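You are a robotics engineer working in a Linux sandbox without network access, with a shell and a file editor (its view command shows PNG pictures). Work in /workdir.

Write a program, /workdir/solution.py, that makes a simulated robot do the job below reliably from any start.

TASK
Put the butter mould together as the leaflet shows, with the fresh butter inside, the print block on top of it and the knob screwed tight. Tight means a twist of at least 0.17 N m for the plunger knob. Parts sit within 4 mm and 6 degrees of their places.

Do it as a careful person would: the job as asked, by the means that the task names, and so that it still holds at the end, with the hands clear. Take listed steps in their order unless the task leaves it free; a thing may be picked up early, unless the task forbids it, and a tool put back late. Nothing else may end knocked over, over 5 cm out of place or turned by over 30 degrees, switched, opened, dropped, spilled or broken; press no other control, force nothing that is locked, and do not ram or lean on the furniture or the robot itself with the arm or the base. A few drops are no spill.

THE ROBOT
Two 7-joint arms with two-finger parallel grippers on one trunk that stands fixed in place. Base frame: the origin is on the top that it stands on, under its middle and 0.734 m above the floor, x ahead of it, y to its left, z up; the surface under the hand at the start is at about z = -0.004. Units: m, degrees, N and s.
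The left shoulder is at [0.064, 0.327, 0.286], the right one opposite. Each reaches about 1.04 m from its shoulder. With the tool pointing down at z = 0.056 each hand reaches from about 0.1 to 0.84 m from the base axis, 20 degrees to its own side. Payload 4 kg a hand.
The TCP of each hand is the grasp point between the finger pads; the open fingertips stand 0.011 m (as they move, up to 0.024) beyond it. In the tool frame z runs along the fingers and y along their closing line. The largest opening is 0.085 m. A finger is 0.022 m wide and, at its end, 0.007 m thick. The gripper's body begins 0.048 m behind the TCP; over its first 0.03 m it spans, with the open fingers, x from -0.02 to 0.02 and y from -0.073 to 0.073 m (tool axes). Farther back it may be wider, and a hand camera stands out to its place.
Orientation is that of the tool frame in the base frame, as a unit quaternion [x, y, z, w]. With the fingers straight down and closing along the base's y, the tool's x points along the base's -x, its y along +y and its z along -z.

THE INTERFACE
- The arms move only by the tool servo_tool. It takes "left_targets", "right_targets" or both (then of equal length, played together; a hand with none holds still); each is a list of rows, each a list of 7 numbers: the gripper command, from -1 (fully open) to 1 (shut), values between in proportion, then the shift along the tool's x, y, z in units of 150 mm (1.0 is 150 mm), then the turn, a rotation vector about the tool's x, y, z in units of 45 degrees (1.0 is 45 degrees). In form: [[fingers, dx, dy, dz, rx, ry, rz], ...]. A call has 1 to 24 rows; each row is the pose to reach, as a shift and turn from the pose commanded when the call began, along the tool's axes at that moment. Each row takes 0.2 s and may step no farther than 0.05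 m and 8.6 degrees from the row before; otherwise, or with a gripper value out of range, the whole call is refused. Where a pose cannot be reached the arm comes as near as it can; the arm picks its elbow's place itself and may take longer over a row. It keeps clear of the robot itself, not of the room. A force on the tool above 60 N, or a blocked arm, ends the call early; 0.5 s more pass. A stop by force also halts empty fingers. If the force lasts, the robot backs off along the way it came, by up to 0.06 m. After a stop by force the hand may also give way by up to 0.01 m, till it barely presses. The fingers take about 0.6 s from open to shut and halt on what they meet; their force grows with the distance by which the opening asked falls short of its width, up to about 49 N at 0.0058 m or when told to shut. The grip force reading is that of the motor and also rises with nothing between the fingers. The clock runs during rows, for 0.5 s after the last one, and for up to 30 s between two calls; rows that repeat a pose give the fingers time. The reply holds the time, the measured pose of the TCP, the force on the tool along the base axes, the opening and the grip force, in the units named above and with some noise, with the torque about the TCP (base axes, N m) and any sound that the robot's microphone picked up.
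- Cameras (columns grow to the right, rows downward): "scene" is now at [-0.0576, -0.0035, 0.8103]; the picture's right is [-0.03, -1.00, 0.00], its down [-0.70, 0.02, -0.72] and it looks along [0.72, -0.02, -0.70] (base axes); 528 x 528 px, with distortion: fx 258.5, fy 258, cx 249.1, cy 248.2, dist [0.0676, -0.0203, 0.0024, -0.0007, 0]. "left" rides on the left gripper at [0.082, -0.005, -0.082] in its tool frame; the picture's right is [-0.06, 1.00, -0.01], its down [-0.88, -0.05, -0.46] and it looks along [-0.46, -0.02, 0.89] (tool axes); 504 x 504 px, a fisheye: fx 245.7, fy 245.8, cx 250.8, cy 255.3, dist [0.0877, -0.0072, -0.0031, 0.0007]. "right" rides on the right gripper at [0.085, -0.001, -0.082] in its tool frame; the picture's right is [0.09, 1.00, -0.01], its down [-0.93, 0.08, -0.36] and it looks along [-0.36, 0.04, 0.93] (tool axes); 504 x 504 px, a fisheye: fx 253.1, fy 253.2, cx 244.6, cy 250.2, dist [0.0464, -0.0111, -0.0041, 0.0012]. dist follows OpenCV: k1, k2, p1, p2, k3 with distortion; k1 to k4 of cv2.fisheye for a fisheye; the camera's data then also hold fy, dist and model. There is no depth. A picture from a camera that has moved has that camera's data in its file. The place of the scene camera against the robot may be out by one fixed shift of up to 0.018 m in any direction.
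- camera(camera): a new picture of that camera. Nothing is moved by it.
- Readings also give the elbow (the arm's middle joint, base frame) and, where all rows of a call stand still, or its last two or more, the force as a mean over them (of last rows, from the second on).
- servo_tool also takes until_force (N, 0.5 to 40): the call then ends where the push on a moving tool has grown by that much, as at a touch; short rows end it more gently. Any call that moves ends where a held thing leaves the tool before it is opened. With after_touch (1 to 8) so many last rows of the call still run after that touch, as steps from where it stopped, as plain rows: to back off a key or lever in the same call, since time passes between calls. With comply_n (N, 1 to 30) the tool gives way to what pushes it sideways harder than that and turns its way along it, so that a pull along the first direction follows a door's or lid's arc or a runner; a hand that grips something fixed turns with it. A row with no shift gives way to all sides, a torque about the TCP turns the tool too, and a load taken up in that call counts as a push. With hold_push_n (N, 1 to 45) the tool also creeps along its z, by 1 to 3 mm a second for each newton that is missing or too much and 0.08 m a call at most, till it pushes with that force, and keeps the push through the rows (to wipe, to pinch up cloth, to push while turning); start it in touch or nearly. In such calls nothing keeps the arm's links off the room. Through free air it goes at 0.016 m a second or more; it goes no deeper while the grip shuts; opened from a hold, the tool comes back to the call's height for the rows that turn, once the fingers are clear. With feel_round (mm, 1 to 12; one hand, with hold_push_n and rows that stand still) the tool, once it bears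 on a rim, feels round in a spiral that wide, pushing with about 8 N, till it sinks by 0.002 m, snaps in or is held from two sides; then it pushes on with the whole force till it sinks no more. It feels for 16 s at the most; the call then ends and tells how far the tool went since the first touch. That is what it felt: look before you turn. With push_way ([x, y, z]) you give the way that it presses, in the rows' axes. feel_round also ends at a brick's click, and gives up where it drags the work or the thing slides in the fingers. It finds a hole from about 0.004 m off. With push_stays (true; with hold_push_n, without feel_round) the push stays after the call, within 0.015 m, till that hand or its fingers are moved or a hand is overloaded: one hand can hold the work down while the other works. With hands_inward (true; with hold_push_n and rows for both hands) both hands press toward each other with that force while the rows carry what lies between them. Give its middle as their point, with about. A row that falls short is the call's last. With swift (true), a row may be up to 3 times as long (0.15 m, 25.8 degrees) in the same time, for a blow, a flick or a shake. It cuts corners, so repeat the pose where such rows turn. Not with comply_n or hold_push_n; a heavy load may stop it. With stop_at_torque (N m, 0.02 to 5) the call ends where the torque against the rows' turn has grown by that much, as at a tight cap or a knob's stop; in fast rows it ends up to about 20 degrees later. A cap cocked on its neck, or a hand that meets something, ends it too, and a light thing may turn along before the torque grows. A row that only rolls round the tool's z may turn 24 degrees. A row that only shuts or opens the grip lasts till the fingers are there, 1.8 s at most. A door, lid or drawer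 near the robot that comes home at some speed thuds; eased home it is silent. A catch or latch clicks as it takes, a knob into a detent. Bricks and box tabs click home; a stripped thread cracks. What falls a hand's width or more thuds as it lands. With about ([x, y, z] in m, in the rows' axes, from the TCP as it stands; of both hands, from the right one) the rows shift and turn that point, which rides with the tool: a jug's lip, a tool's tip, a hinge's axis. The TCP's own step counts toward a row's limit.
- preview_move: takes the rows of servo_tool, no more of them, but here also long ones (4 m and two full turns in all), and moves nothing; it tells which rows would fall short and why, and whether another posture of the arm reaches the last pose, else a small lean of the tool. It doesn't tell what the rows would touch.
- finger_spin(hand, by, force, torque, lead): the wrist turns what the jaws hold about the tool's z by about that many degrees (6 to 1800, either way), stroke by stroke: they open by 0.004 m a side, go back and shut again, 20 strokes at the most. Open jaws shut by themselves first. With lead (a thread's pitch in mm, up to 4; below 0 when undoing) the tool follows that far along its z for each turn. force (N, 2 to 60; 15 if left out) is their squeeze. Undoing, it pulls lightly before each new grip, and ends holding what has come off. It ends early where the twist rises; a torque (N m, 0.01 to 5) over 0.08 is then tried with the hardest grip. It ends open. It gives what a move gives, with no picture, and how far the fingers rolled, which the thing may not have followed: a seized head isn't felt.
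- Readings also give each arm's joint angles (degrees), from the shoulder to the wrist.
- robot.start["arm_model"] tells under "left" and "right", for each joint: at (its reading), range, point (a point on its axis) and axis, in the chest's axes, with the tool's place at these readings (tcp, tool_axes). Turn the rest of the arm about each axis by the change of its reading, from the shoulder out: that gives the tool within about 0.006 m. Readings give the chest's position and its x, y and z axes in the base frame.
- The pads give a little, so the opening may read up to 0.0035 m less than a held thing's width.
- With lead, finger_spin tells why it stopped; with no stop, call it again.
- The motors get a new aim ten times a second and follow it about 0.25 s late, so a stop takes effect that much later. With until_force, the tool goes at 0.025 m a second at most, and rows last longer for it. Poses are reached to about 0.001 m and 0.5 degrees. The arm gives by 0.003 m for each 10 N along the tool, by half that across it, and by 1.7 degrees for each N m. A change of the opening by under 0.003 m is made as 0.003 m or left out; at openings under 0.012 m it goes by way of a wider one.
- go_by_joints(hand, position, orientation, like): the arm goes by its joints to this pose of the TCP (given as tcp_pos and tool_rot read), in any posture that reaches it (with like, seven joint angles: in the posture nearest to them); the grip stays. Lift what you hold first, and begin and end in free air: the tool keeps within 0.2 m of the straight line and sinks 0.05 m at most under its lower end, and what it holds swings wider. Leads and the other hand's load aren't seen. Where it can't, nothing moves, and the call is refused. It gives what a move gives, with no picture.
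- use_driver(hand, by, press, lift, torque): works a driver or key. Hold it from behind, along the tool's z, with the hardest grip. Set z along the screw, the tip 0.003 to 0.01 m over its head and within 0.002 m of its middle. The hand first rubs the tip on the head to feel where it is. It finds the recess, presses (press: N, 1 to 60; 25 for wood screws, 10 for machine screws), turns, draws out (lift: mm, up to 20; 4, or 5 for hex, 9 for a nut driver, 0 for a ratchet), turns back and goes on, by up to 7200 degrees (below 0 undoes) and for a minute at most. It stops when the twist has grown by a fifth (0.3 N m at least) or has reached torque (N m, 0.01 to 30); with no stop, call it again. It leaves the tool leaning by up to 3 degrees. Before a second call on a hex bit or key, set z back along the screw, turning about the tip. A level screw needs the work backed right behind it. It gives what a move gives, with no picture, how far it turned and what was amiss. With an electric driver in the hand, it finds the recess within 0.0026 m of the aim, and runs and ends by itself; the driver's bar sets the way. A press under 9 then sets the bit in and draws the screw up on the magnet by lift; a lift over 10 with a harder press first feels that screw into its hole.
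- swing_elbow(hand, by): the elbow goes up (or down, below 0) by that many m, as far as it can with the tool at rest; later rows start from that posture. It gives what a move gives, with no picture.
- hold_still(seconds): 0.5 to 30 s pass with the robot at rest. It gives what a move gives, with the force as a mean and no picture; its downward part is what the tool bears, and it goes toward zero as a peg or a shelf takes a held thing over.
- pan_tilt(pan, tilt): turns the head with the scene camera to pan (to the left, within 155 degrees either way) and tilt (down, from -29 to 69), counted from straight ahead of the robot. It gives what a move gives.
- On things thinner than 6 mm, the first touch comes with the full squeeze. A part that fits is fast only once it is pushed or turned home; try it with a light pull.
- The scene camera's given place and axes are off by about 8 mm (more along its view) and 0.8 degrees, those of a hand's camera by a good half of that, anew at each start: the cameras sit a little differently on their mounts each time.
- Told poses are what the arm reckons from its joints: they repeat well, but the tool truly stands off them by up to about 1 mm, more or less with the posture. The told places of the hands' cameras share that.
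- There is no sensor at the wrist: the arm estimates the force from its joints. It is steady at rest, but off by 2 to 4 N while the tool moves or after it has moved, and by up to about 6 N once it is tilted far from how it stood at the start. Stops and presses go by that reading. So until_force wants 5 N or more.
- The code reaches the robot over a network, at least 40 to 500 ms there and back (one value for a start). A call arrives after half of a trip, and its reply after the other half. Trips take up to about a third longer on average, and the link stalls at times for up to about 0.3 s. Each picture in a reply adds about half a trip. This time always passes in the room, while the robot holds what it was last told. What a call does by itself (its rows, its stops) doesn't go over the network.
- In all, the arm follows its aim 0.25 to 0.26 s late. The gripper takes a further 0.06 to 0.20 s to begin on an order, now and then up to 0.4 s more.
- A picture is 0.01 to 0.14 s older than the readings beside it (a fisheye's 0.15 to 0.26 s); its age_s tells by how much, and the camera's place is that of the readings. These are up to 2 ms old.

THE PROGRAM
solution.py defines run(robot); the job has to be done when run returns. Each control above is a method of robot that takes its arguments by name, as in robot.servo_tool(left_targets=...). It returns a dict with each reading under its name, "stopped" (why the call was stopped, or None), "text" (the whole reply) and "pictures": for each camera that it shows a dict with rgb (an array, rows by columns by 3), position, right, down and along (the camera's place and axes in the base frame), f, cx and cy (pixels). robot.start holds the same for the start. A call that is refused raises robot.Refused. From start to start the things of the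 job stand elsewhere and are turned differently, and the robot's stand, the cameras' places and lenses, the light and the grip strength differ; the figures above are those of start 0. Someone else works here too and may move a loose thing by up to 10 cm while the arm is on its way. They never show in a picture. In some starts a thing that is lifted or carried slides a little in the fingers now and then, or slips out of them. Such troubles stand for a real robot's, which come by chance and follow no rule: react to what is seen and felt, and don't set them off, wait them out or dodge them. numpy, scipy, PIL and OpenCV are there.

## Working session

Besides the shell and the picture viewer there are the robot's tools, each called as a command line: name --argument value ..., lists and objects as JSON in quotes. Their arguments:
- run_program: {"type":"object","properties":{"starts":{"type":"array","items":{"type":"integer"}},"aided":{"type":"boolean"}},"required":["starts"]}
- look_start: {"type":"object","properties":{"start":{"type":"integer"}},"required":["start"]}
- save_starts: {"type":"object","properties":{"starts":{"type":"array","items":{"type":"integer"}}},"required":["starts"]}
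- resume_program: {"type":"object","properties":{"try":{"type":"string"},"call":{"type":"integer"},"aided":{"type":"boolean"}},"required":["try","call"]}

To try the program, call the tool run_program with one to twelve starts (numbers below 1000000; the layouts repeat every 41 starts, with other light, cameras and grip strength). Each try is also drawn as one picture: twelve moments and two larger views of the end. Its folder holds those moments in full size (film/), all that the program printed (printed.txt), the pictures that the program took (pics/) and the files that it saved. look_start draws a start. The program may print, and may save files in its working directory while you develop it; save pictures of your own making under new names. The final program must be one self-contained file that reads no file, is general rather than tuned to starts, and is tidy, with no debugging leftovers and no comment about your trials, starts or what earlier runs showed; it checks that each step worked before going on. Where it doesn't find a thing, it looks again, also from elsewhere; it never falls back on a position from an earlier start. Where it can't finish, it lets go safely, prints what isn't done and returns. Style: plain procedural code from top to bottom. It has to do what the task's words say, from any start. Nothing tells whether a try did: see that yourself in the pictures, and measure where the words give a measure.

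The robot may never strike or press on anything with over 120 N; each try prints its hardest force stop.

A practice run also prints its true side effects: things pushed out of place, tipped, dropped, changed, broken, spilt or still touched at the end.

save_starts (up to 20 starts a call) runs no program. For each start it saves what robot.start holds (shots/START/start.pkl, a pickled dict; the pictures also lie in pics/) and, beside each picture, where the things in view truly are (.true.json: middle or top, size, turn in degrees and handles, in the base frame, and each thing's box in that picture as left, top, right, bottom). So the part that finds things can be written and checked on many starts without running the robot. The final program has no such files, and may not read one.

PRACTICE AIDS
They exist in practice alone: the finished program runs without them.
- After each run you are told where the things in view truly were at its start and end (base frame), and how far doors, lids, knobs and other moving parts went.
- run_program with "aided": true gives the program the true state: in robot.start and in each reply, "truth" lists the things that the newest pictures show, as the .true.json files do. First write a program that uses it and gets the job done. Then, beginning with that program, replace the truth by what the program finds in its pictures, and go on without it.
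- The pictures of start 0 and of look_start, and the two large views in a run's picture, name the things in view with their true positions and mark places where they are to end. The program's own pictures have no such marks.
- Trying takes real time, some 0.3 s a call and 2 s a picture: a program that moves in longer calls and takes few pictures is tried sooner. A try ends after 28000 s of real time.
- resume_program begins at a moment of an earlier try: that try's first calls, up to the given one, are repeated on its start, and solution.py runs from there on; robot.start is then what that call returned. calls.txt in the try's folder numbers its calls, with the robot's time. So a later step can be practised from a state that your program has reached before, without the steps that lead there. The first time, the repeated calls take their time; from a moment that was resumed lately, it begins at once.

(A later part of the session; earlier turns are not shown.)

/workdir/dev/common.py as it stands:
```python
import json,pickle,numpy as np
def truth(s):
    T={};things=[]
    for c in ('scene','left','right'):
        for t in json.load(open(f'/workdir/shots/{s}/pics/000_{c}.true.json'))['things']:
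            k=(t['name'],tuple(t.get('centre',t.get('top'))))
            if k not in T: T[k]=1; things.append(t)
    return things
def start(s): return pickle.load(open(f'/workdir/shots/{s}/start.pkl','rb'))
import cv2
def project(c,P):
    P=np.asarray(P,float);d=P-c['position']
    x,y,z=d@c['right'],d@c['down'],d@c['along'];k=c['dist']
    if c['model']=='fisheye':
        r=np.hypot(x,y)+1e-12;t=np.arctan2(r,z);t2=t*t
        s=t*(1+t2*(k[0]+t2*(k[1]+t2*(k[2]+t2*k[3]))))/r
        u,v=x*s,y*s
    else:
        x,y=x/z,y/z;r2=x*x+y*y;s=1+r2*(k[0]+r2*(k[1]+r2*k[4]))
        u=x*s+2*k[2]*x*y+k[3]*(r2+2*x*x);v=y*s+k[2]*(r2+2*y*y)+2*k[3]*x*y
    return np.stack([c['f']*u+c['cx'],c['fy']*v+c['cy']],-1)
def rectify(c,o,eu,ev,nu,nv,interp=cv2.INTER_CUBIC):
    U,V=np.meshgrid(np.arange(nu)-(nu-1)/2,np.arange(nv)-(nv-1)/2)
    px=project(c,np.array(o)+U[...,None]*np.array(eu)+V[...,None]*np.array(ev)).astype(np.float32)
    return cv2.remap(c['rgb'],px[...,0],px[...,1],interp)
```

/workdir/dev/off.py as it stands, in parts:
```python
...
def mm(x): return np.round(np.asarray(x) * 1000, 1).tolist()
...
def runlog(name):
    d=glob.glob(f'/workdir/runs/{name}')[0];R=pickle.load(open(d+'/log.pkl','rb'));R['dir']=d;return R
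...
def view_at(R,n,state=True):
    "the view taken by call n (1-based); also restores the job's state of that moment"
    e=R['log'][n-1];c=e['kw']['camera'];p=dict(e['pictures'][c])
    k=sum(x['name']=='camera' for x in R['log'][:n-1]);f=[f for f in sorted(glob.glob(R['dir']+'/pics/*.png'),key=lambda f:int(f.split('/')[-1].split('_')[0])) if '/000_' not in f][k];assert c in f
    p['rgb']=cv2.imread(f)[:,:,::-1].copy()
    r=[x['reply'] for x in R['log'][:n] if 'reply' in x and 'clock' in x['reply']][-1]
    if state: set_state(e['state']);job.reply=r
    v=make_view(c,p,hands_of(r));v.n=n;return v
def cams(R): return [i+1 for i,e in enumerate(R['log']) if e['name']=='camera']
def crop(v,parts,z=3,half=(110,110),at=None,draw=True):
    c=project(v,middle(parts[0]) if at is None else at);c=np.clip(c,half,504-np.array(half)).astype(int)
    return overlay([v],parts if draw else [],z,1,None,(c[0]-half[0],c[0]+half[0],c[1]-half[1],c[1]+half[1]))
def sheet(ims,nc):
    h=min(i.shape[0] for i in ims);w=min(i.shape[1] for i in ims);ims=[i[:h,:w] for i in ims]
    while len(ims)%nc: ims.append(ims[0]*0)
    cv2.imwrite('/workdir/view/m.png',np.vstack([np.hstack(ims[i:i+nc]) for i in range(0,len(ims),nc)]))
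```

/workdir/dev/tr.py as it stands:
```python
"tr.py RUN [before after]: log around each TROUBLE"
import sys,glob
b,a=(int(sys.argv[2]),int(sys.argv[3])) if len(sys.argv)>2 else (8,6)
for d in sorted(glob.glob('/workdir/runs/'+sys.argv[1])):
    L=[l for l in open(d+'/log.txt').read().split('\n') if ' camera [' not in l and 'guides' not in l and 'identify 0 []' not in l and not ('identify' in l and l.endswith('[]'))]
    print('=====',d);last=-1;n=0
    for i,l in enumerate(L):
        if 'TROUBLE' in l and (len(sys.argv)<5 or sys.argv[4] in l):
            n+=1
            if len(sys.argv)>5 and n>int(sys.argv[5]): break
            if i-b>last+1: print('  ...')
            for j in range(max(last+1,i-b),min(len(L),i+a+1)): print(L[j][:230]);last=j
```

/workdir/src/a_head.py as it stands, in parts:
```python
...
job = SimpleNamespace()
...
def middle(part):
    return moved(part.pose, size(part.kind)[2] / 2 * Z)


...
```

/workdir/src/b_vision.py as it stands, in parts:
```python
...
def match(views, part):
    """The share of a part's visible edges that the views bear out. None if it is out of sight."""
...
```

run_program --starts '[64,41,42,43,44,46,48,49,52,53,56,57]' --aided true

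```text
start 64: the program ran to its end; ended at 1109 s after 532 calls; force stops 0; side effects: none; picture: runs/032_start64/film.png
truly, at the start (base frame, m): mould base middle [0.452, 0.057, 0.024], turned 93.0 degrees; long mould side middle [0.427, -0.215, 0.042], turned 93.0 degrees; short mould end middle [0.528, -0.139, 0.036], turned -87.0 degrees; yoke middle [0.511, -0.236, 0.024], turned 27.0 degrees; long mould side middle [0.397, 0.323, 0.042], turned 93.0 degrees; short mould end middle [0.505, 0.26, 0.036], turned -87.0 degrees; yoke middle [0.47, 0.399, 0.024], turned 162.0 degrees; block of fresh butter middle [0.65, -0.141, 0.029], turned 8.0 degrees; print block middle [0.676, 0.073, 0.029], turned -28.0 degrees; plunger knob middle [0.63, 0.275, 0.027], turned -89.0 degrees; butter mould leaflet middle [0.199, 0.057, 0.13], turned 94.0 degrees; black work board middle [0.511, 0.06, 0.009], turned 93.0 degrees
truly, at the end (base frame, m): mould base middle [0.452, 0.056, 0.024], turned 93.0 degrees; long mould side middle [0.485, 0.057, 0.06], turned 93.0 degrees; short mould end middle [0.455, 0.0, 0.066], turned -88.0 degrees; yoke middle [0.456, -0.019, 0.086], turned 93.0 degrees; long mould side middle [0.42, 0.055, 0.06], turned -87.0 degrees; short mould end middle [0.45, 0.111, 0.066], turned -88.0 degrees; yoke middle [0.448, 0.131, 0.086], turned 93.0 degrees; print block middle [0.453, 0.055, 0.099], turned -87.0 degrees; plunger knob middle [0.453, 0.055, 0.125], turned 125.0 degrees
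Setback: the side slipped out of the fingers.
Setback: the knob slipped out of the fingers.
The mould is together and the knob is tight.
cpu 84 calls 532

start 41: the program ran to its end; ended at 997 s after 448 calls; force stops 0; side effects: none; picture: runs/032_start41/film.png
truly, at the start (base frame, m): mould base middle [0.431, 0.012, 0.023], turned 85.0 degrees; long mould side middle [0.367, -0.251, 0.041], turned 85.0 degrees; short mould end middle [0.477, -0.192, 0.035], turned -95.0 degrees; yoke middle [0.574, -0.121, 0.023], turned 168.0 degrees; long mould side middle [0.416, 0.283, 0.041], turned 85.0 degrees; short mould end middle [0.513, 0.204, 0.035], turned -95.0 degrees; yoke middle [0.501, 0.368, 0.023], turned -82.0 degrees; block of fresh butter middle [0.591, -0.24, 0.028], turned 132.0 degrees; print block middle [0.618, 0.076, 0.028], turned 173.0 degrees; plunger knob middle [0.638, 0.212, 0.026], turned -149.0 degrees; butter mould leaflet middle [0.179, 0.009, 0.129], turned 81.0 degrees; black work board middle [0.49, 0.007, 0.008], turned 85.0 degrees
truly, at the end (base frame, m): mould base middle [0.43, 0.011, 0.023], turned 83.0 degrees; long mould side middle [0.463, 0.007, 0.059], turned 83.0 degrees; short mould end middle [0.424, -0.043, 0.065], turned -97.0 degrees; yoke middle [0.422, -0.062, 0.085], turned 83.0 degrees; long mould side middle [0.398, 0.016, 0.059], turned -97.0 degrees; short mould end middle [0.437, 0.066, 0.065], turned -97.0 degrees; yoke middle [0.44, 0.086, 0.085], turned -97.0 degrees; print block middle [0.431, 0.011, 0.097], turned 81.0 degrees; plunger knob middle [0.431, 0.011, 0.124], turned 80.0 degrees
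Setback: the yoke slipped out of the fingers.
The mould is together and the knob is tight.
cpu 44 calls 448

start 42: the program ran to its end; ended at 1527 s after 623 calls; force stops 0; side effects: none; picture: runs/032_start42/film.png
truly, at the start (base frame, m): mould base middle [0.472, -0.028, 0.018], turned 92.0 degrees; long mould side middle [0.442, -0.289, 0.035], turned 92.0 degrees; short mould end middle [0.541, -0.219, 0.029], turned 92.0 degrees; yoke middle [0.627, -0.242, 0.018], turned 91.0 degrees; long mould side middle [0.425, 0.231, 0.035], turned 92.0 degrees; short mould end middle [0.55, 0.151, 0.029], turned -79.0 degrees; yoke middle [0.542, 0.271, 0.018], turned -143.0 degrees; block of fresh butter middle [0.615, -0.329, 0.023], turned 135.0 degrees; print block middle [0.677, 0.012, 0.023], turned -50.0 degrees; plunger knob middle [0.593, 0.198, 0.021], turned 18.0 degrees; black work board middle [0.53, -0.026, 0.003], turned 92.0 degrees; butter mould leaflet middle [0.221, 0.037, 0.124], turned 88.0 degrees
truly, at the end (base frame, m): mould base middle [0.473, -0.029, 0.018], turned 92.0 degrees; long mould side middle [0.441, -0.03, 0.053], turned -88.0 degrees; short mould end middle [0.475, -0.083, 0.058], turned 91.0 degrees; yoke middle [0.475, -0.102, 0.078], turned -88.0 degrees; long mould side middle [0.505, -0.028, 0.053], turned 92.0 degrees; short mould end middle [0.472, 0.025, 0.058], turned -89.0 degrees; yoke middle [0.47, 0.043, 0.078], turned -88.0 degrees; print block middle [0.473, -0.03, 0.09], turned 92.0 degrees; plunger knob middle [0.473, -0.03, 0.116], turned 6.0 degrees
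Setback: the side slipped out of the fingers.
Setback: the side slipped out of the fingers.
Setback: the yoke slipped out of the fingers.
Setback: the yoke slipped out of the fingers.
Setback: the yoke slipped out of the fingers.
Setback: the print block is not where it was.
The mould is together and the knob is tight.
cpu 90 calls 623

start 43: the program ran to its end; ended at 1085 s after 533 calls; force stops 0; side effects: none; picture: runs/032_start43/film.png
truly, at the start (base frame, m): mould base middle [0.49, 0.007, 0.019], turned 83.0 degrees; long mould side middle [0.42, -0.25, 0.037], turned 83.0 degrees; short mould end middle [0.53, -0.194, 0.031], turned 83.0 degrees; yoke middle [0.489, -0.268, 0.019], turned -82.0 degrees; long mould side middle [0.483, 0.273, 0.037], turned 83.0 degrees; short mould end middle [0.576, 0.193, 0.031], turned -97.0 degrees; yoke middle [0.549, 0.344, 0.019], turned 4.0 degrees; block of fresh butter middle [0.635, -0.075, 0.024], turned -61.0 degrees; print block middle [0.676, 0.105, 0.024], turned 53.0 degrees; plunger knob middle [0.685, 0.198, 0.022], turned -90.0 degrees; butter mould leaflet middle [0.233, 0.005, 0.125], turned 86.0 degrees; black work board middle [0.548, 0.0, 0.004], turned 83.0 degrees
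truly, at the end (base frame, m): mould base middle [0.492, 0.006, 0.019], turned 83.0 degrees; long mould side middle [0.524, 0.002, 0.054], turned 83.0 degrees; short mould end middle [0.485, -0.047, 0.06], turned 82.0 degrees; yoke middle [0.483, -0.066, 0.08], turned -97.0 degrees; long mould side middle [0.46, 0.011, 0.054], turned -97.0 degrees; short mould end middle [0.499, 0.06, 0.06], turned -97.0 degrees; yoke middle [0.501, 0.079, 0.08], turned 83.0 degrees; print block middle [0.492, 0.005, 0.092], turned -99.0 degrees; plunger knob middle [0.492, 0.005, 0.118], turned -49.0 degrees
Setback: the end slipped out of the fingers.
Setback: the yoke slipped out of the fingers.
Setback: the yoke slipped out of the fingers.
The mould is together and the knob is tight.
cpu 60 calls 533

start 44: the program ran to its end; ended at 1026 s after 475 calls; force stops 0; side effects: none; picture: runs/032_start44/film.png
truly, at the start (base frame, m): mould base middle [0.425, 0.04, 0.026], turned 45.0 degrees; long mould side middle [0.214, -0.115, 0.043], turned 45.0 degrees; short mould end middle [0.333, -0.139, 0.037], turned 45.0 degrees; yoke middle [0.177, -0.05, 0.021], turned 49.0 degrees; long mould side middle [0.582, 0.25, 0.043], turned 45.0 degrees; short mould end middle [0.606, 0.131, 0.037], turned -135.0 degrees; yoke middle [0.781, 0.216, 0.026], turned -118.0 degrees; block of fresh butter middle [0.363, -0.27, 0.031], turned 59.0 degrees; print block middle [0.559, -0.12, 0.031], turned 33.0 degrees; plunger knob middle [0.593, 0.21, 0.029], turned 42.0 degrees; butter mould leaflet middle [0.307, 0.255, 0.133], turned 47.0 degrees; black work board middle [0.466, -0.001, 0.011], turned 45.0 degrees
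truly, at the end (base frame, m): mould base middle [0.427, 0.039, 0.026], turned 45.0 degrees; long mould side middle [0.449, 0.016, 0.06], turned 44.0 degrees; short mould end middle [0.388, 0.002, 0.066], turned -136.0 degrees; yoke middle [0.375, -0.011, 0.085], turned 44.0 degrees; long mould side middle [0.404, 0.061, 0.06], turned -136.0 degrees; short mould end middle [0.465, 0.076, 0.066], turned -136.0 degrees; yoke middle [0.478, 0.09, 0.085], turned -135.0 degrees; print block middle [0.426, 0.038, 0.098], turned 44.0 degrees; plunger knob middle [0.426, 0.038, 0.123], turned -159.0 degrees; butter mould leaflet middle [0.307, 0.255, 0.133], turned 47.0 degrees
The mould is together and the knob is tight.
cpu 65 calls 475

start 46: the program ran to its end; ended at 816 s after 412 calls; force stops 0; side effects: none; picture: runs/032_start46/film.png
truly, at the start (base frame, m): mould base middle [0.397, 0.038, 0.02], turned 51.0 degrees; long mould side middle [0.197, -0.147, 0.038], turned 51.0 degrees; short mould end middle [0.322, -0.158, 0.032], turned -129.0 degrees; yoke middle [0.322, -0.23, 0.02], turned -84.0 degrees; long mould side middle [0.535, 0.274, 0.038], turned 51.0 degrees; short mould end middle [0.581, 0.147, 0.032], turned -127.0 degrees; yoke middle [0.725, 0.168, 0.02], turned -59.0 degrees; block of fresh butter middle [0.44, -0.251, 0.025], turned 118.0 degrees; print block middle [0.64, -0.014, 0.025], turned -67.0 degrees; plunger knob middle [0.582, -0.078, 0.023], turned 141.0 degrees; black work board middle [0.444, 0.001, 0.005], turned 51.0 degrees; butter mould leaflet middle [0.226, 0.222, 0.125], turned 57.0 degrees
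truly, at the end (base frame, m): mould base middle [0.398, 0.038, 0.02], turned 51.0 degrees; long mould side middle [0.373, 0.059, 0.056], turned -129.0 degrees; short mould end middle [0.363, -0.006, 0.062], turned -130.0 degrees; yoke middle [0.351, -0.02, 0.082], turned -129.0 degrees; long mould side middle [0.423, 0.017, 0.056], turned 51.0 degrees; short mould end middle [0.433, 0.081, 0.062], turned -129.0 degrees; yoke middle [0.445, 0.096, 0.082], turned -129.0 degrees; print block middle [0.398, 0.038, 0.095], turned -128.0 degrees; plunger knob middle [0.398, 0.038, 0.121], turned -51.0 degrees; butter mould leaflet middle [0.226, 0.222, 0.125], turned 57.0 degrees
The mould is together and the knob is tight.
cpu 34 calls 412

start 48: the program ran to its end; ended at 828 s after 411 calls; force stops 0; side effects: none; picture: runs/032_start48/film.png
truly, at the start (base frame, m): mould base middle [0.424, -0.002, 0.022], turned 47.0 degrees; long mould side middle [0.218, -0.167, 0.04], turned 47.0 degrees; short mould end middle [0.338, -0.186, 0.034], turned 47.0 degrees; yoke middle [0.244, -0.284, 0.022], turned 159.0 degrees; long mould side middle [0.573, 0.215, 0.04], turned 47.0 degrees; short mould end middle [0.602, 0.096, 0.034], turned 47.0 degrees; yoke middle [0.651, 0.197, 0.022], turned -1.0 degrees; block of fresh butter middle [0.395, -0.269, 0.027], turned 50.0 degrees; print block middle [0.548, -0.136, 0.027], turned 2.0 degrees; plunger knob middle [0.486, 0.208, 0.026], turned 142.0 degrees; black work board middle [0.466, -0.042, 0.008], turned 47.0 degrees; butter mould leaflet middle [0.242, 0.146, 0.129], turned 47.0 degrees
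truly, at the end (base frame, m): mould base middle [0.425, -0.003, 0.022], turned 47.0 degrees; long mould side middle [0.402, 0.019, 0.057], turned -133.0 degrees; short mould end middle [0.388, -0.042, 0.063], turned 46.0 degrees; yoke middle [0.474, 0.051, 0.082], turned -133.0 degrees; long mould side middle [0.448, -0.025, 0.057], turned 47.0 degrees; short mould end middle [0.462, 0.036, 0.063], turned 46.0 degrees; yoke middle [0.375, -0.055, 0.082], turned 47.0 degrees; print block middle [0.425, -0.003, 0.095], turned 47.0 degrees; plunger knob middle [0.425, -0.003, 0.121], turned 165.0 degrees
The mould is together and the knob is tight.
cpu 34 calls 411

start 49: the program ran to its end; ended at 768 s after 395 calls; force stops 0; side effects: none; picture: runs/032_start49/film.png
truly, at the start (base frame, m): mould base middle [0.414, 0.074, 0.025], turned 46.0 degrees; long mould side middle [0.201, -0.092, 0.043], turned 46.0 degrees; short mould end middle [0.324, -0.114, 0.037], turned 46.0 degrees; yoke middle [0.294, -0.278, 0.025], turned -27.0 degrees; long mould side middle [0.557, 0.314, 0.043], turned 51.0 degrees; short mould end middle [0.598, 0.173, 0.037], turned 47.0 degrees; yoke middle [0.722, 0.269, 0.025], turned -88.0 degrees; block of fresh butter middle [0.537, -0.056, 0.03], turned -109.0 degrees; print block middle [0.622, 0.007, 0.03], turned -91.0 degrees; plunger knob middle [0.669, 0.143, 0.028], turned -87.0 degrees; black work board middle [0.457, 0.033, 0.01], turned 46.0 degrees
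truly, at the end (base frame, m): mould base middle [0.416, 0.073, 0.025], turned 46.0 degrees; long mould side middle [0.439, 0.05, 0.06], turned 46.0 degrees; short mould end middle [0.377, 0.033, 0.066], turned -134.0 degrees; yoke middle [0.467, 0.126, 0.086], turned 46.0 degrees; long mould side middle [0.392, 0.096, 0.06], turned -134.0 degrees; short mould end middle [0.454, 0.113, 0.066], turned 46.0 degrees; yoke middle [0.364, 0.019, 0.086], turned -134.0 degrees; print block middle [0.416, 0.073, 0.099], turned 44.0 degrees; plunger knob middle [0.416, 0.073, 0.125], turned -146.0 degrees; butter mould leaflet middle [0.232, 0.236, 0.131], turned 44.0 degrees
The mould is together and the knob is tight.
cpu 35 calls 395

start 52: the program ran to its end; ended at 773 s after 403 calls; force stops 0; side effects: none; picture: runs/032_start52/film.png
truly, at the start (base frame, m): mould base middle [0.414, 0.066, 0.018], turned 46.0 degrees; long mould side middle [0.211, -0.089, 0.035], turned 46.0 degrees; short mould end middle [0.327, -0.111, 0.029], turned 46.0 degrees; yoke middle [0.273, -0.241, 0.018], turned -25.0 degrees; long mould side middle [0.564, 0.273, 0.035], turned 46.0 degrees; short mould end middle [0.589, 0.158, 0.029], turned -134.0 degrees; yoke middle [0.658, 0.223, 0.018], turned 74.0 degrees; block of fresh butter middle [0.654, 0.071, 0.022], turned -162.0 degrees; print block middle [0.404, -0.225, 0.022], turned 23.0 degrees; plunger knob middle [0.734, 0.115, 0.021], turned 82.0 degrees; butter mould leaflet middle [0.243, 0.233, 0.125], turned 49.0 degrees; black work board middle [0.455, 0.027, 0.004], turned 46.0 degrees
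truly, at the end (base frame, m): mould base middle [0.415, 0.066, 0.018], turned 46.0 degrees; long mould side middle [0.437, 0.044, 0.052], turned 46.0 degrees; short mould end middle [0.379, 0.029, 0.057], turned -135.0 degrees; yoke middle [0.465, 0.116, 0.076], turned 46.0 degrees; long mould side middle [0.394, 0.088, 0.052], turned -134.0 degrees; short mould end middle [0.452, 0.103, 0.057], turned -135.0 degrees; yoke middle [0.367, 0.015, 0.076], turned 46.0 degrees; print block middle [0.416, 0.066, 0.088], turned 45.0 degrees; plunger knob middle [0.416, 0.066, 0.113], turned -133.0 degrees; butter mould leaflet middle [0.243, 0.233, 0.125], turned 49.0 degrees
The mould is together and the knob is tight.
cpu 34 calls 403

start 53: the program ran to its end; ended at 894 s after 418 calls; force stops 0; side effects: none; picture: runs/032_start53/film.png
truly, at the start (base frame, m): mould base middle [0.478, -0.038, 0.023], turned 94.0 degrees; long mould side middle [0.456, -0.302, 0.041], turned 94.0 degrees; short mould end middle [0.553, -0.228, 0.035], turned 94.0 degrees; yoke middle [0.593, -0.288, 0.023], turned 49.0 degrees; long mould side middle [0.424, 0.22, 0.041], turned 94.0 degrees; short mould end middle [0.529, 0.159, 0.035], turned -86.0 degrees; yoke middle [0.497, 0.306, 0.023], turned 119.0 degrees; block of fresh butter middle [0.63, 0.014, 0.028], turned 91.0 degrees; print block middle [0.679, -0.217, 0.028], turned 96.0 degrees; plunger knob middle [0.592, 0.141, 0.027], turned -2.0 degrees; butter mould leaflet middle [0.231, -0.078, 0.13], turned 98.0 degrees; black work board middle [0.536, -0.035, 0.009], turned 94.0 degrees
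truly, at the end (base frame, m): mould base middle [0.479, -0.039, 0.023], turned 94.0 degrees; long mould side middle [0.447, -0.04, 0.058], turned -87.0 degrees; short mould end middle [0.483, -0.092, 0.064], turned 93.0 degrees; yoke middle [0.484, -0.112, 0.083], turned 93.0 degrees; long mould side middle [0.511, -0.037, 0.058], turned 93.0 degrees; short mould end middle [0.476, 0.015, 0.064], turned -87.0 degrees; yoke middle [0.475, 0.033, 0.083], turned 93.0 degrees; print block middle [0.479, -0.038, 0.096], turned 92.0 degrees; plunger knob middle [0.479, -0.038, 0.122], turned -89.0 degrees
The mould is together and the knob is tight.
cpu 46 calls 418

start 56: the program ran to its end; ended at 1175 s after 592 calls; force stops 0; side effects: none; picture: runs/032_start56/film.png
truly, at the start (base frame, m): mould base middle [0.441, 0.078, 0.025], turned 48.0 degrees; long mould side middle [0.245, -0.082, 0.041], turned 48.0 degrees; short mould end middle [0.361, -0.1, 0.036], turned 48.0 degrees; yoke middle [0.375, -0.21, 0.025], turned 6.0 degrees; long mould side middle [0.582, 0.316, 0.041], turned 48.0 degrees; short mould end middle [0.61, 0.174, 0.036], turned -132.0 degrees; yoke middle [0.644, 0.297, 0.025], turned 116.0 degrees; block of fresh butter middle [0.63, 0.053, 0.029], turned -173.0 degrees; print block middle [0.447, -0.146, 0.029], turned 57.0 degrees; plunger knob middle [0.732, 0.051, 0.017], turned -53.0 degrees; butter mould leaflet middle [0.279, 0.271, 0.132], turned 42.0 degrees; black work board middle [0.482, 0.04, 0.011], turned 48.0 degrees
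truly, at the end (base frame, m): mould base middle [0.443, 0.077, 0.025], turned 47.0 degrees; long mould side middle [0.465, 0.056, 0.058], turned 47.0 degrees; short mould end middle [0.477, 0.115, 0.064], turned 47.0 degrees; yoke middle [0.396, 0.026, 0.082], turned -132.0 degrees; long mould side middle [0.42, 0.098, 0.058], turned -133.0 degrees; short mould end middle [0.408, 0.039, 0.064], turned -133.0 degrees; yoke middle [0.49, 0.128, 0.082], turned 48.0 degrees; print block middle [0.442, 0.077, 0.094], turned 45.0 degrees; plunger knob middle [0.442, 0.077, 0.119], turned 0.0 degrees; butter mould leaflet middle [0.279, 0.271, 0.132], turned 42.0 degrees
Setback: the end slipped out of the fingers.
Setback: the knob slipped out of the fingers.
Setback: the knob doesn't sit in its place.
The mould is together and the knob is tight.
cpu 76 calls 592

start 57: the program ran to its end; ended at 1153 s after 549 calls; force stops 0; side effects: none; picture: runs/032_start57/film.png
truly, at the start (base frame, m): mould base middle [0.434, 0.027, 0.021], turned 48.0 degrees; long mould side middle [0.231, -0.139, 0.038], turned 48.0 degrees; short mould end middle [0.351, -0.157, 0.032], turned 48.0 degrees; yoke middle [0.288, -0.166, 0.021], turned -5.0 degrees; long mould side middle [0.598, 0.227, 0.038], turned 39.0 degrees; short mould end middle [0.61, 0.128, 0.032], turned -132.0 degrees; yoke middle [0.689, 0.22, 0.021], turned -40.0 degrees; block of fresh butter middle [0.541, -0.158, 0.026], turned 23.0 degrees; print block middle [0.634, 0.002, 0.026], turned 69.0 degrees; plunger knob middle [0.626, -0.109, 0.013], turned 8.0 degrees; butter mould leaflet middle [0.269, 0.208, 0.127], turned 43.0 degrees; black work board middle [0.477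, -0.011, 0.006], turned 48.0 degrees
truly, at the end (base frame, m): mould base middle [0.436, 0.027, 0.021], turned 48.0 degrees; long mould side middle [0.459, 0.005, 0.055], turned 47.0 degrees; short mould end middle [0.4, -0.012, 0.061], turned 47.0 degrees; yoke middle [0.387, -0.026, 0.08], turned -133.0 degrees; long mould side middle [0.413, 0.049, 0.055], turned -133.0 degrees; short mould end middle [0.472, 0.066, 0.061], turned -133.0 degrees; yoke middle [0.485, 0.08, 0.08], turned -133.0 degrees; print block middle [0.437, 0.027, 0.093], turned 46.0 degrees; plunger knob middle [0.437, 0.027, 0.119], turned 169.0 degrees; butter mould leaflet middle [0.269, 0.208, 0.127], turned 43.0 degrees
Setback: the knob doesn't sit in its place.
The mould is together and the knob is tight.
cpu 91 calls 549
```

```bash
cd /workdir/dev && python3 tr.py 032_start57 45 30 | cut -c1-260
```

```text
===== /workdir/runs/032_start57
  ...
    track knob *0.84 d[-0.9, 0.5, 0.2] r[0.2, 0.1, 0.4] | 0.84 
370 t677.4 servo r  p[632.5, -115.0, 81.7] F[1.6, -1.0, 0.5] w84.8 g0.1
    track knob *0.60 d[-0.5, -0.9, 0.5] r[-0.8, -0.6, -1.9] | 0.47 
373 t680.0 servo r  p[633.2, -114.8, 71.5] F[1.1, 0.0, 0.7] w56.7 g0.1
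374 t682.2 servo r {'until_force': 8} p[633.5, -112.6, 40.8] F[1.0, -1.2, 0.0] w56.7 g0.0
375 t683.2 servo r  p[633.6, -112.6, 41.8] F[1.2, -1.2, 0.0] w35.9 g0.1
376 t684.2 servo r  p[633.6, -112.6, 41.8] F[1.1, -1.1, 0.1] w32.7 g13.7
    grip knob 32.7 32.7 13.7
377 t685.4 servo r  p[634.2, -112.6, 62.1] F[0.2, -1.6, 0.3] w32.7 g13.9
378 t687.4 servo r  p[633.8, -113.0, 189.9] F[1.2, -0.8, -1.0] w32.7 g13.6
379 t691.2 go_by r  p[433.3, 24.5, 190.2] F[1.1, -0.4, -0.5] w32.7 g13.6 q[39, 27, -3, 96, -4, 46, 24]
    track knob 0.34  | 0.57  | *0.60 d[1.6, 1.0, -7.2] r[-2.7, 2.7, 0.0]
    track knob 0.34  | 0.57  | *0.75 d[-7.3, -6.0, -3.4] r[-18.2, 18.3, -0.0]
    track base *0.83 d[-0.0, -0.0, -0.0] r[0.0, 0.0, 0.0] | 0.83 
383 t694.9 servo r  p[437.9, 35.4, 168.6] F[1.2, -0.9, 0.4] w32.7 g13.6
384 t696.1 servo r  p[437.7, 35.2, 168.2] F[1.0, -1.7, 0.3] w32.7 g71.3
    track knob *0.70 d[0.0, 0.1, -0.7] r[-0.0, 0.1, -0.0] | 0.66  | 0.64 
    track base *0.85 d[-0.0, -0.2, -0.0] r[0.0, 0.0, -0.1] | 0.84 
388 t698.8 servo r  p[438.2, 35.9, 163.1] F[0.7, -1.4, 0.0] w32.7 g71.8
389 t700.2 servo r {'until_force': 8} p[438.6, 36.3, 158.2] F[1.2, -1.3, 3.3] w32.7 g71.2
    lowered knob stop 6.7 short 9 d[-0.9, -0.1, 9.0] r[0.1, 0.3, -0.0]
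390 t705.0 servo r  p[439.2, 36.1, 158.4] F[1.0, -1.1, 3.8] w32.7 g71.0
    rubbed 1
391 t709.8 servo r  p[439.0, 35.9, 158.3] F[2.3, -0.5, 3.9] w32.7 g71.7
    rubbed 0.9
392 t711.8 servo r  p[439.1, 35.8, 158.8] F[1.4, -0.2, -0.3] w41.6 g0.0
393 t713.4 servo r  p[437.9, 35.7, 195.8] F[1.2, 0.1, -0.4] w41.6 g0.0
394 t714.6 servo r  p[437.9, 35.7, 195.6] F[1.1, 0.2, -0.4] w85.3 g0.1
    track base *0.83 d[-0.2, -0.1, -0.0] r[0.0, 0.0, -0.0] | 0.83 
    track knob *0.05 d[0.3, 0.0, 0.6] r[-0.0, 0.1, 0.0] | 0.05 
398 t719.5 go_by l  p[420.0, 480.6, 380.6] F[0.1, -3.5, 0.2] w85.3 g0.1 q[-21, 10, 3, 81, 0, 88, 0]
399 t725.4 go_by r  p[462.5, -2.1, 219.8] F[0.9, -1.6, 0.1] w85.3 g0.1 q[40, 32, 1, 78, 0, 69, -85]
402 t731.7 go_by r  p[463.7, 54.6, 219.8] F[0.5, -1.6, 0.0] w85.3 g0.0 q[43, 38, -1, 69, 1, 73, 0]
405 t738.0 go_by r  p[407.5, 56.3, 220.2] F[1.4, -1.2, 0.4] w85.3 g0.1 q[48, 32, 0, 78, 0, 69, 86]
408 t743.9 go_by r  p[405.7, 0.1, 219.6] F[0.2, -0.7, -0.4] w85.3 g0.1 q[21, 32, -37, 86, 20, 68, 163]
    seek knob [434.6, 27.1, 126.9] 0.90[0.469 0.08  0.115] 0.78[0.466 0.078 0.101] 0.73[0.466 0.083 0.101]
411 t760.9 go_by r  p[420.0, -440.3, 380.4] F[1.2, -0.4, -0.5] w85.3 g0.0 q[-14, 8, 4, 84, -1, 88, 1]
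412 t764.9 go_by l  p[468.5, 90.8, 379.7] F[0.1, -1.1, 2.2] w85.3 g0.0 q[29, 22, -2, 65, 1, 92, 60]
413 t767.4 go_by l  p[468.5, 91.0, 179.5] F[-0.5, -2.7, 1.2] w85.3 g0.0 q[29, 29, -2, 92, 1, 58, 60]
416 t775.5 go_by l  p[459.9, 75.5, 179.9] F[-1.4, -1.5, 2.0] w85.3 g0.1 q[32, 29, 0, 92, 0, 58, -61]
419 t782.6 go_by l  p[477.5, 74.9, 179.6] F[0.2, -3.0, 0.2] w85.3 g0.0 q[54, 34, 36, 90, -22, 64, -161]
    examine knob [468.5, 80.5, 115.1] 0.89(165) 0.52(148) 0.53(148) 0.55(159) 0.51(144) 0.48(135) 0.43(124) 0.38(120)
    examine knob [466.2, 78.1, 101.1] 0.77(13) 0.65(26) 0.55(40) 0.55(43) 0.62(34) 0.59(42) 0.56(31) 0.70(18)
    examined knob 0.8933 [468.2, 80.9, 114.9] 165.4
    sits ('knob', 0, 0, 98, 0) [33.1, 54.3, -3.8] d[54.3, 40.6, 31.4] r[173.0, 1.0, -19.9]
    TROUBLE the knob doesn't sit in its place
422 t786.5 servo l  p[477.0, 75.5, 190.0] F[-0.5, -1.8, -0.8] w85.3 g0.1
423 t789.4 go_by l  p[465.0, 121.5, 220.0] F[-1.5, -3.6, 0.4] w85.3 g0.1 q[28, 24, 2, 92, -1, 64, -121]
426 t795.9 go_by l  p[507.8, 84.4, 219.8] F[1.6, -2.4, 1.8] w85.3 g0.0 q[28, 31, 0, 80, 0, 68, -34]
429 t802.1 go_by l  p[471.5, 41.8, 219.7] F[0.6, -1.3, 1.1] w85.3 g0.1 q[34, 30, -2, 82, 1, 67, 49]
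432 t808.7 go_by l  p[428.1, 77.5, 220.3] F[0.0, -2.2, 1.3] w85.3 g0.2 q[32, 23, -3, 94, 1, 63, 140]
    seek knob [468.2, 80.9, 114.9] 0.99[0.468 0.081 0.115] 0.88[0.468 0.081 0.115] 0.88[0.468 0.081 0.115]
435 t818.1 go_by l  p[478.2, 83.7, 179.0] F[-1.5, -1.5, 1.8] w85.3 g0.0 q[31, 31, 0, 90, 0, 60, 133]
438 t826.2 go_by l  p[460.9, 87.5, 179.5] F[-0.9, -1.1, 1.3] w85.3 g0.1 q[31, 29, 0, 93, 0, 58, 13]
441 t834.3 go_by l  p[465.7, 71.7, 179.7] F[-1.1, -2.7, 1.2] w85.3 g0.0 q[34, 30, 2, 91, -1, 59, -108]
    examine knob [468.2, 81.0, 114.8] 0.89(165) 0.48(143) 0.40(148) 0.49(147) 0.41(137) 0.49(142) 0.42(128) 0.40(123)
    examine knob [465.8, 78.0, 101.6] 0.80(16) 0.69(17) 0.61(24) 0.51(32) 0.58(44) 0.50(45) 0.55(40) 0.54(38)
    examine knob [468.0, 84.4, 106.0] 0.53(32) 0.72(17) 0.42(47) 0.37(74) 0.36(86) 0.31(81) 0.36(57) 0.59(23)
    examined knob 0.8932 [468.2, 80.9, 115.2] 165.3
    sits ('knob', 0, 0, 98, 0) [33.1, 54.2, -3.5] d[-13.9, 66.4, 31.6] r[165.5, 0.0, -0.4]
    pick knob left cost 0.86 [468.2, 80.9, 115.2] d[0.0, -0.0, -10.0] r[0.0, -0.0, -30.0] 0.04515
444 t845.7 go_by l  p[473.0, 86.3, 190.4] F[-1.5, -3.1, 2.1] w85.3 g0.1 q[21, 33, -2, 86, -14, 68, -2]
    track knob *0.89 d[-0.5, 0.1, 0.0] r[-0.0, -0.2, 0.7] | 0.88 
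447 t847.8 servo l  p[474.5, 94.5, 181.1] F[-1.7, -3.2, 2.2] w85.3 g0.0
    track knob *0.88 d[0.2, 0.1, 0.0] r[-0.0, -0.2, 1.0] | 0.88 
450 t850.3 servo l  p[474.4, 92.2, 171.1] F[-0.7, -1.6, 2.4] w45.1 g0.0
451 t852.5 servo l {'until_force': 8} p[473.1, 85.4, 141.8] F[-0.8, -0.3, 2.0] w45.1 g0.1
452 t853.5 servo l  p[473.1, 85.6, 141.9] F[-1.0, -0.4, 1.9] w24.3 g0.0
453 t854.5 servo l  p[473.1, 85.5, 141.9] F[-1.0, -0.4, 2.1] w20.8 g14.1
    grip knob 21.2 20.8 14.1
454 t855.7 servo l  p[472.7, 85.6, 162.1] F[-0.2, -3.1, 0.0] w20.8 g14.4
455 t856.7 servo l  p[472.9, 85.7, 190.6] F[0.1, -2.3, -0.9] w20.8 g14.6
    handover knob cost 2.40 d[-11.5, 0.0, 42.2] r[0.0, 132.0, 0.0]
456 t863.1 go_by l  p[559.7, 26.1, 255.1] F[-1.6, 1.0, 3.7] w20.8 g14.4 q[2, 41, 0, 94, -74, 72, -78]
457 t870.5 go_by r  p[560.0, -98.8, 277.4] F[-1.2, -1.7, 1.2] w85.3 g0.0 q[-7, 39, -2, 92, -67, 77, 130]
    track knob *0.80 d[0.2, 0.1, 1.3] r[-1.7, -3.0, 0.0] | 0.80  | 0.82 
```

```bash
cd /workdir/dev && grep -v -E "handover t|direct t" /tmp/mc1.txt
```

```text
17 yoke 2 push t17 [262.2, 61.7, 6.5] [556.6, 228.1, 10.5]
19 side 0 push t6 [-149.6, 42.9, 5.5] [513.4, -150.5, 12.5]
8 side 1 None t16 [109.2, 166.5, 5.5] [412.9, 226.9, 15.5]
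('butter', 'direct') 17
('butter', 'handover') 16
('end', 'handover') 64
('knob', 'direct') 17
('knob', 'handover') 16
('print block', 'direct') 10
('print block', 'handover') 21
('side', 'handover') 54
('side', 'push') 1
('side', None) 1
('yoke', 'handover') 64
('yoke', 'push') 1
```

```bash
cd /workdir/dev && cat > t36.py <<'EOF'
from off import *
R=runlog('032_start57');C=cams(R)
cs=[c for c in C if 379<c<388];print(cs)
ims=[]
for c in cs:
    v=view_at(R,c);k=[p for p in job.loose if p.kind=='knob'][0]
    T=[t for t in R['log'][c-1]['reply'].get('truth',[]) if 'knob' in t['name']];print(c,T,mm(middle(k)))
    ims.append(crop(v,[k],3,(80,80)));ims.append(crop(v,[k],3,(80,80),draw=False))
sheet(ims,4)
EOF
python3 t36.py; python3 tr.py 032_start56 40 3 "knob doesn" | cut -c1-220
```

```text
[381, 382, 386, 387]
381 [{'name': 'plunger knob', 'centre': [0.437, 0.03, 0.16], 'size': [0.033, 0.033, 0.036], 'yaw': 91.0, 'tilt': 28, 'foot_top_z': [0.134, 0.187]}] [435.1, 27.7, 164.0]
382 [{'name': 'plunger knob', 'centre': [0.437, 0.03, 0.16], 'size': [0.033, 0.033, 0.036], 'yaw': 91.0, 'tilt': 28, 'foot_top_z': [0.134, 0.187]}] [435.1, 27.7, 164.0]
386 [{'name': 'plunger knob', 'centre': [0.435, 0.028, 0.139], 'size': [0.033, 0.033, 0.036], 'yaw': 85.0, 'tilt': 4, 'foot_top_z': [0.119, 0.158]}] [434.5, 27.1, 138.0]
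387 [{'name': 'plunger knob', 'centre': [0.435, 0.028, 0.139], 'size': [0.033, 0.033, 0.036], 'yaw': 85.0, 'tilt': 4, 'foot_top_z': [0.119, 0.158]}] [434.5, 27.1, 138.0]
===== /workdir/runs/032_start56
  ...
    track knob *0.86 d[-0.1, -0.9, -0.7] r[-1.7, 0.4, -0.0] | 0.87  | 0.87 
    track base *0.79 d[1.0, 0.1, 0.0] r[0.0, -0.0, 0.0] | 0.83 
410 t682.7 servo l  p[435.0, 67.5, 159.9] F[1.5, -0.8, -0.3] w31.7 g85.8
411 t684.1 servo l {'until_force': 8} p[435.6, 66.8, 154.6] F[0.6, -0.8, 5.2] w31.7 g85.7
    lowered knob stop 6.5 short 9.6 d[-0.5, 0.3, 9.6] r[-0.3, 0.2, 0.0]
412 t688.9 servo l  p[436.4, 67.1, 154.9] F[0.9, -1.7, 3.0] w31.7 g85.2
413 t689.6 servo l {'until_force': 8} p[436.3, 67.0, 154.6] F[0.7, -1.5, 4.7] w31.7 g85.7
    lowered knob stop 6.5 short 9.5 d[-1.2, -0.0, 9.5] r[-0.2, 0.3, 0.0]
414 t694.4 servo l  p[436.0, 67.0, 154.9] F[1.6, -1.3, 1.5] w31.7 g86.3
415 t695.2 servo l {'until_force': 8} p[436.0, 67.2, 154.8] F[1.6, -2.0, 3.3] w31.7 g86.0
    lowered knob stop 6.5 short 9.7 d[-1.0, -0.1, 9.7] r[-0.2, 0.4, 0.0]
416 t696.1 servo l  p[435.7, 67.8, 164.2] F[-0.1, -0.7, -2.1] w31.7 g85.8
    track knob *0.86 d[0.4, 0.7, -0.3] r[-0.5, 0.1, -0.0] | 0.85  | 0.85 
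    track base *0.81 d[-0.9, 0.0, 0.0] r[-0.0, -0.0, 0.1] | 0.76 
420 t698.7 servo l  p[434.7, 66.5, 158.7] F[-0.7, -0.9, -1.3] w31.7 g86.4
421 t700.1 servo l {'until_force': 8} p[435.3, 66.4, 154.6] F[-0.1, -0.8, 5.8] w31.7 g86.5
    lowered knob stop 6.5 short 9.4 d[-0.8, -0.1, 9.4] r[-0.3, 0.2, 0.0]
422 t704.9 servo l  p[435.8, 66.2, 154.6] F[0.2, -1.5, 6.6] w31.7 g86.0
    rubbed 1.5
423 t709.6 servo l  p[436.0, 66.5, 154.7] F[0.2, -2.5, 6.3] w31.7 g86.6
    rubbed 1.6
424 t711.6 servo l  p[435.9, 66.5, 155.3] F[-0.4, -2.0, -0.5] w40.3 g0.1
425 t713.0 servo l  p[434.5, 66.6, 191.8] F[0.2, -2.3, -1.4] w40.3 g0.0
426 t714.1 servo l  p[434.6, 66.5, 191.8] F[0.1, -2.2, -1.5] w85.3 g0.0
    track base *0.86 d[-0.3, -0.1, 0.0] r[0.0, -0.0, 0.0] | 0.86 
    track knob *0.12 d[-0.3, -0.9, 1.3] r[-0.2, 0.1, -0.0] | 0.12 
430 t719.3 go_by r  p[419.6, -440.1, 379.9] F[0.0, -0.7, 0.6] w85.3 g0.0 q[-16, 8, 2, 84, 0, 88, 1]
431 t722.0 go_by l  p[437.6, 117.4, 219.7] F[-1.7, -1.8, -1.1] w85.3 g0.1 q[29, 22, 0, 96, 0, 62, -122]
434 t728.3 go_by l  p[479.9, 79.6, 220.1] F[-0.6, 0.2, -1.1] w85.3 g0.1 q[30, 29, -1, 85, 1, 66, -34]
437 t734.4 go_by l  p[442.1, 38.1, 220.2] F[-1.1, -0.5, -0.4] w85.3 g0.1 q[36, 28, -2, 87, 1, 66, 49]
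440 t740.9 go_by l  p[399.6, 76.1, 220.3] F[-0.2, 0.4, -0.8] w85.3 g0.0 q[35, 21, -2, 98, 1, 62, 140]
    seek knob [439.9, 77.8, 127.0] 0.84[0.415 0.019 0.115] 0.75[0.418 0.021 0.102] 0.75[0.418 0.02  0.102]
443 t751.1 go_by l  p[425.1, 20.7, 179.1] F[-0.7, 0.7, -0.5] w85.3 g0.0 q[39, 30, -2, 91, 1, 59, 132]
446 t759.0 go_by l  p[408.7, 27.5, 179.7] F[0.2, -0.5, -2.0] w85.3 g0.1 q[41, 28, 0, 95, 0, 57, 13]
449 t767.0 go_by l  p[411.4, 10.8, 179.3] F[-0.7, -0.8, -1.5] w85.3 g0.0 q[43, 29, 1, 92, -1, 58, -108]
    examine knob [415.0, 19.4, 115.2] 0.86(164) 0.48(147) 0.52(146) 0.50(153) 0.48(143) 0.54(146) 0.44(123) 0.41(126)
    examine knob [418.4, 21.4, 102.4] 0.85(17) 0.57(35) 0.67(18) 0.65(16) 0.71(21) 0.59(32) 0.47(45) 0.49(40)
    examine knob [413.1, 18.3, 123.9] 0.83(164) 0.57(156) 0.36(159) 0.43(148) 0.32(141) 0.44(126) 0.35(127) 0.37(140)
    examined knob 0.867 [418.9, 21.3, 102.3] 17.64
    sits ('knob', 0, 0, 98, 0) [-21.4, -56.1, -16.9] d[-22.6, 51.5, -16.2] r[-16.5, 6.6, 1.0]
    TROUBLE the knob doesn't sit in its place
452 t771.6 servo l  p[411.0, 10.1, 189.9] F[-0.8, -0.7, -1.9] w85.3 g0.1
453 t774.9 go_by l  p[398.0, 55.8, 220.0] F[0.2, -1.5, -1.0] w85.3 g0.1 q[40, 22, 1, 96, 0, 62, -160]
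456 t781.5 go_by l  p[453.0, 42.2, 220.3] F[-1.9, 1.0, -0.4] w85.3 g0.1 q[35, 28, -1, 85, 1, 67, -68]
```

```bash
cd /workdir/dev && cat > t37.py <<'EOF'
"knob capture statistics"
from off import *
import re
for d in sorted(glob.glob('/workdir/runs/0[23]*')):
    try: txt=open(d+'/log.txt').read().split('\n')
    except: continue
    idx=[i for i,l in enumerate(txt) if 'lowered knob' in l or 'rubbed' in l]
    if not idx: continue
    R=runlog(d.split('/')[-1]);out=[]
    lastcam=None
    for i in idx:
        n=[int(l.split()[0]) for l in txt[:i] if re.match(r'\d+ ',l)][-1]
        c=max(c for c in cams(R) if c<=n)
        if c!=lastcam:
            lastcam=c
            T={t['name']:t for k in(c-1,c) for t in R['log'][k-1].get('reply',{}).get('truth',[])}
            kn,pb=T.get('plunger knob',{}),T.get('print block',{})
            out.append('| tilt %s/%s'%(kn.get('tilt',0),pb.get('tilt',0)))
        l=txt[i].split()
        F=R['log'][n-1]['reply'];h='left' if 'left_targets' in R['log'][n-1]['kw'] else 'right'
        out.append(('L'+l[5] if 'lowered' in txt[i] else 'R'+l[1])+'(%.0f)'%F[h+'_wrist_force'][2])
    print(d.split('/')[-1],' '.join(out),'FELL' if any("knob doesn't sit" in l for l in txt) else '')
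EOF
python3 t37.py
```

```text
024_start0 | tilt 0/0 L8.2(3) R-0.3(4) 
024_start1 | tilt 0/0 L7.9(5) R-0.5(5) 
024_start11 | tilt 1/0 L6.8(-2) R-1.2(-1) 
024_start12 | tilt 1/0 L6.5(0) R-1.7(-2) 
024_start2 | tilt 1/0 L7.9(0) R-0.7(0) 
024_start8 | tilt 0/0 L6.1(-3) R-1.5(-4) 
025_start11 | tilt 1/0 L6.8(1) R-1(0) 
025_start15 | tilt 4/0 L8.3(2) R0.2(4) 
025_start17 | tilt 2/0 L8.1(5) R0.1(3) 
025_start26 | tilt 1/0 L7.2(1) R-1.4(1) 
025_start27 | tilt 1/0 L8.3(3) R-0.3(3) 
025_start28 | tilt 2/0 L9.5(7) R-0(5) 
025_start3 | tilt 2/0 L7.6(-0) R-0.6(2) 
025_start38 | tilt 0/0 L8.1(3) R0.1(2) 
025_start7 | tilt 1/0 L6.9(2) R-0.9(3) 
026_start1 | tilt 0/0 L9.4(6) R1.2(5) R-0.8(4) 
026_start16 | tilt 1/0 L9(5) R-1.4(1) 
026_start19 | tilt 1/0 L9.5(4) R-1.1(-1) 
026_start20 | tilt 1/0 L7.3(-1) R-1.2(-1) 
026_start26 | tilt 1/0 L7.3(1) R-0.9(1) 
026_start39 | tilt 1/0 L7(1) R-1.3(-0) 
026_start7 | tilt 1/0 L6.7(2) R-1(0) 
030_start10 | tilt 3/0 L7.3(2) R-1.1(2) 
030_start13 | tilt 1/0 L7.6(4) R-1.1(6) 
030_start14 | tilt 2/0 L6.9(1) R-2(-0) 
030_start18 | tilt 1/0 L6.8(-0) R-1.2(0) 
030_start21 | tilt 1/0 L6(0) R-1.9(-1) 
030_start34 | tilt 2/0 L7.7(2) R-0.7(1) 
030_start4 | tilt 1/0 L9.1(6) R-1.2(1) 
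030_start5 | tilt 1/0 L9.6(7) R-0.3(4) 
030_start6 | tilt 2/0 L6.9(3) R-1.1(1) 
030_start9 | tilt 3/0 L6.7(-2) R-1.8(-2) 
031_start63 | tilt 2/0 L8.9(4) R0.4(4) R0.4(3) 
031_start65 | tilt 2/0 L7.3(3) R-0.8(4) 
031_start66 | tilt 1/0 L6.9(1) R-0.9(-1) 
031_start70 | tilt 1/0 L6.6(2) R-1.6(-1) 
031_start71 | tilt 1/0 L8.5(2) R-0.2(2) 
031_start72 | tilt 1/0 L6.4(1) R-1.2(0) 
031_start73 | tilt 2/0 L8.9(4) R0.7(4) R-1.5(-1) 
031_start74 | tilt 1/0 L6.6(4) R-1.5(1) 
031_start76 | tilt 1/0 L8.1(2) R-0.1(2) 
031_start77 | tilt 1/0 L9.3(6) R-1.2(-0) 
031_start78 | tilt 1/0 L6.9(4) R-0.8(4) 
032_start41 | tilt 0/0 L8(4) R-0.3(5) 
032_start42 | tilt 1/0 L7.2(2) R-1.1(3) 
032_start43 | tilt 0/0 L9.1(2) R0.7(2) R-1(0) 
032_start44 | tilt 2/0 L6.8(-1) R-1.5(-2) 
032_start46 | tilt 2/0 L10.4(-2) L8.3(1) R-0.3(1) 
032_start48 | tilt 3/0 L9(5) R-0.7(4) 
032_start49 | tilt 1/0 L6.6(0) R-2(-1) 
032_start52 | tilt 1/0 L6.3(1) R-1.8(0) 
032_start53 | tilt 1/0 L9.2(6) R1(4) R-1.8(-0) 
032_start56 | tilt 5/0 L9.6(5) L9.5(5) L9.7(3) | tilt 6/0 L9.4(6) R1.5(7) R1.6(6) | tilt 1/0 L9.3(6) R-1(4) FELL
032_start57 | tilt 4/0 L9(3) R1(4) R0.9(4) | tilt 2/0 L7.4(1) R-0.8(1) FELL
032_start64 | tilt 2/0 L7(-1) R-1.3(-4) 
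```

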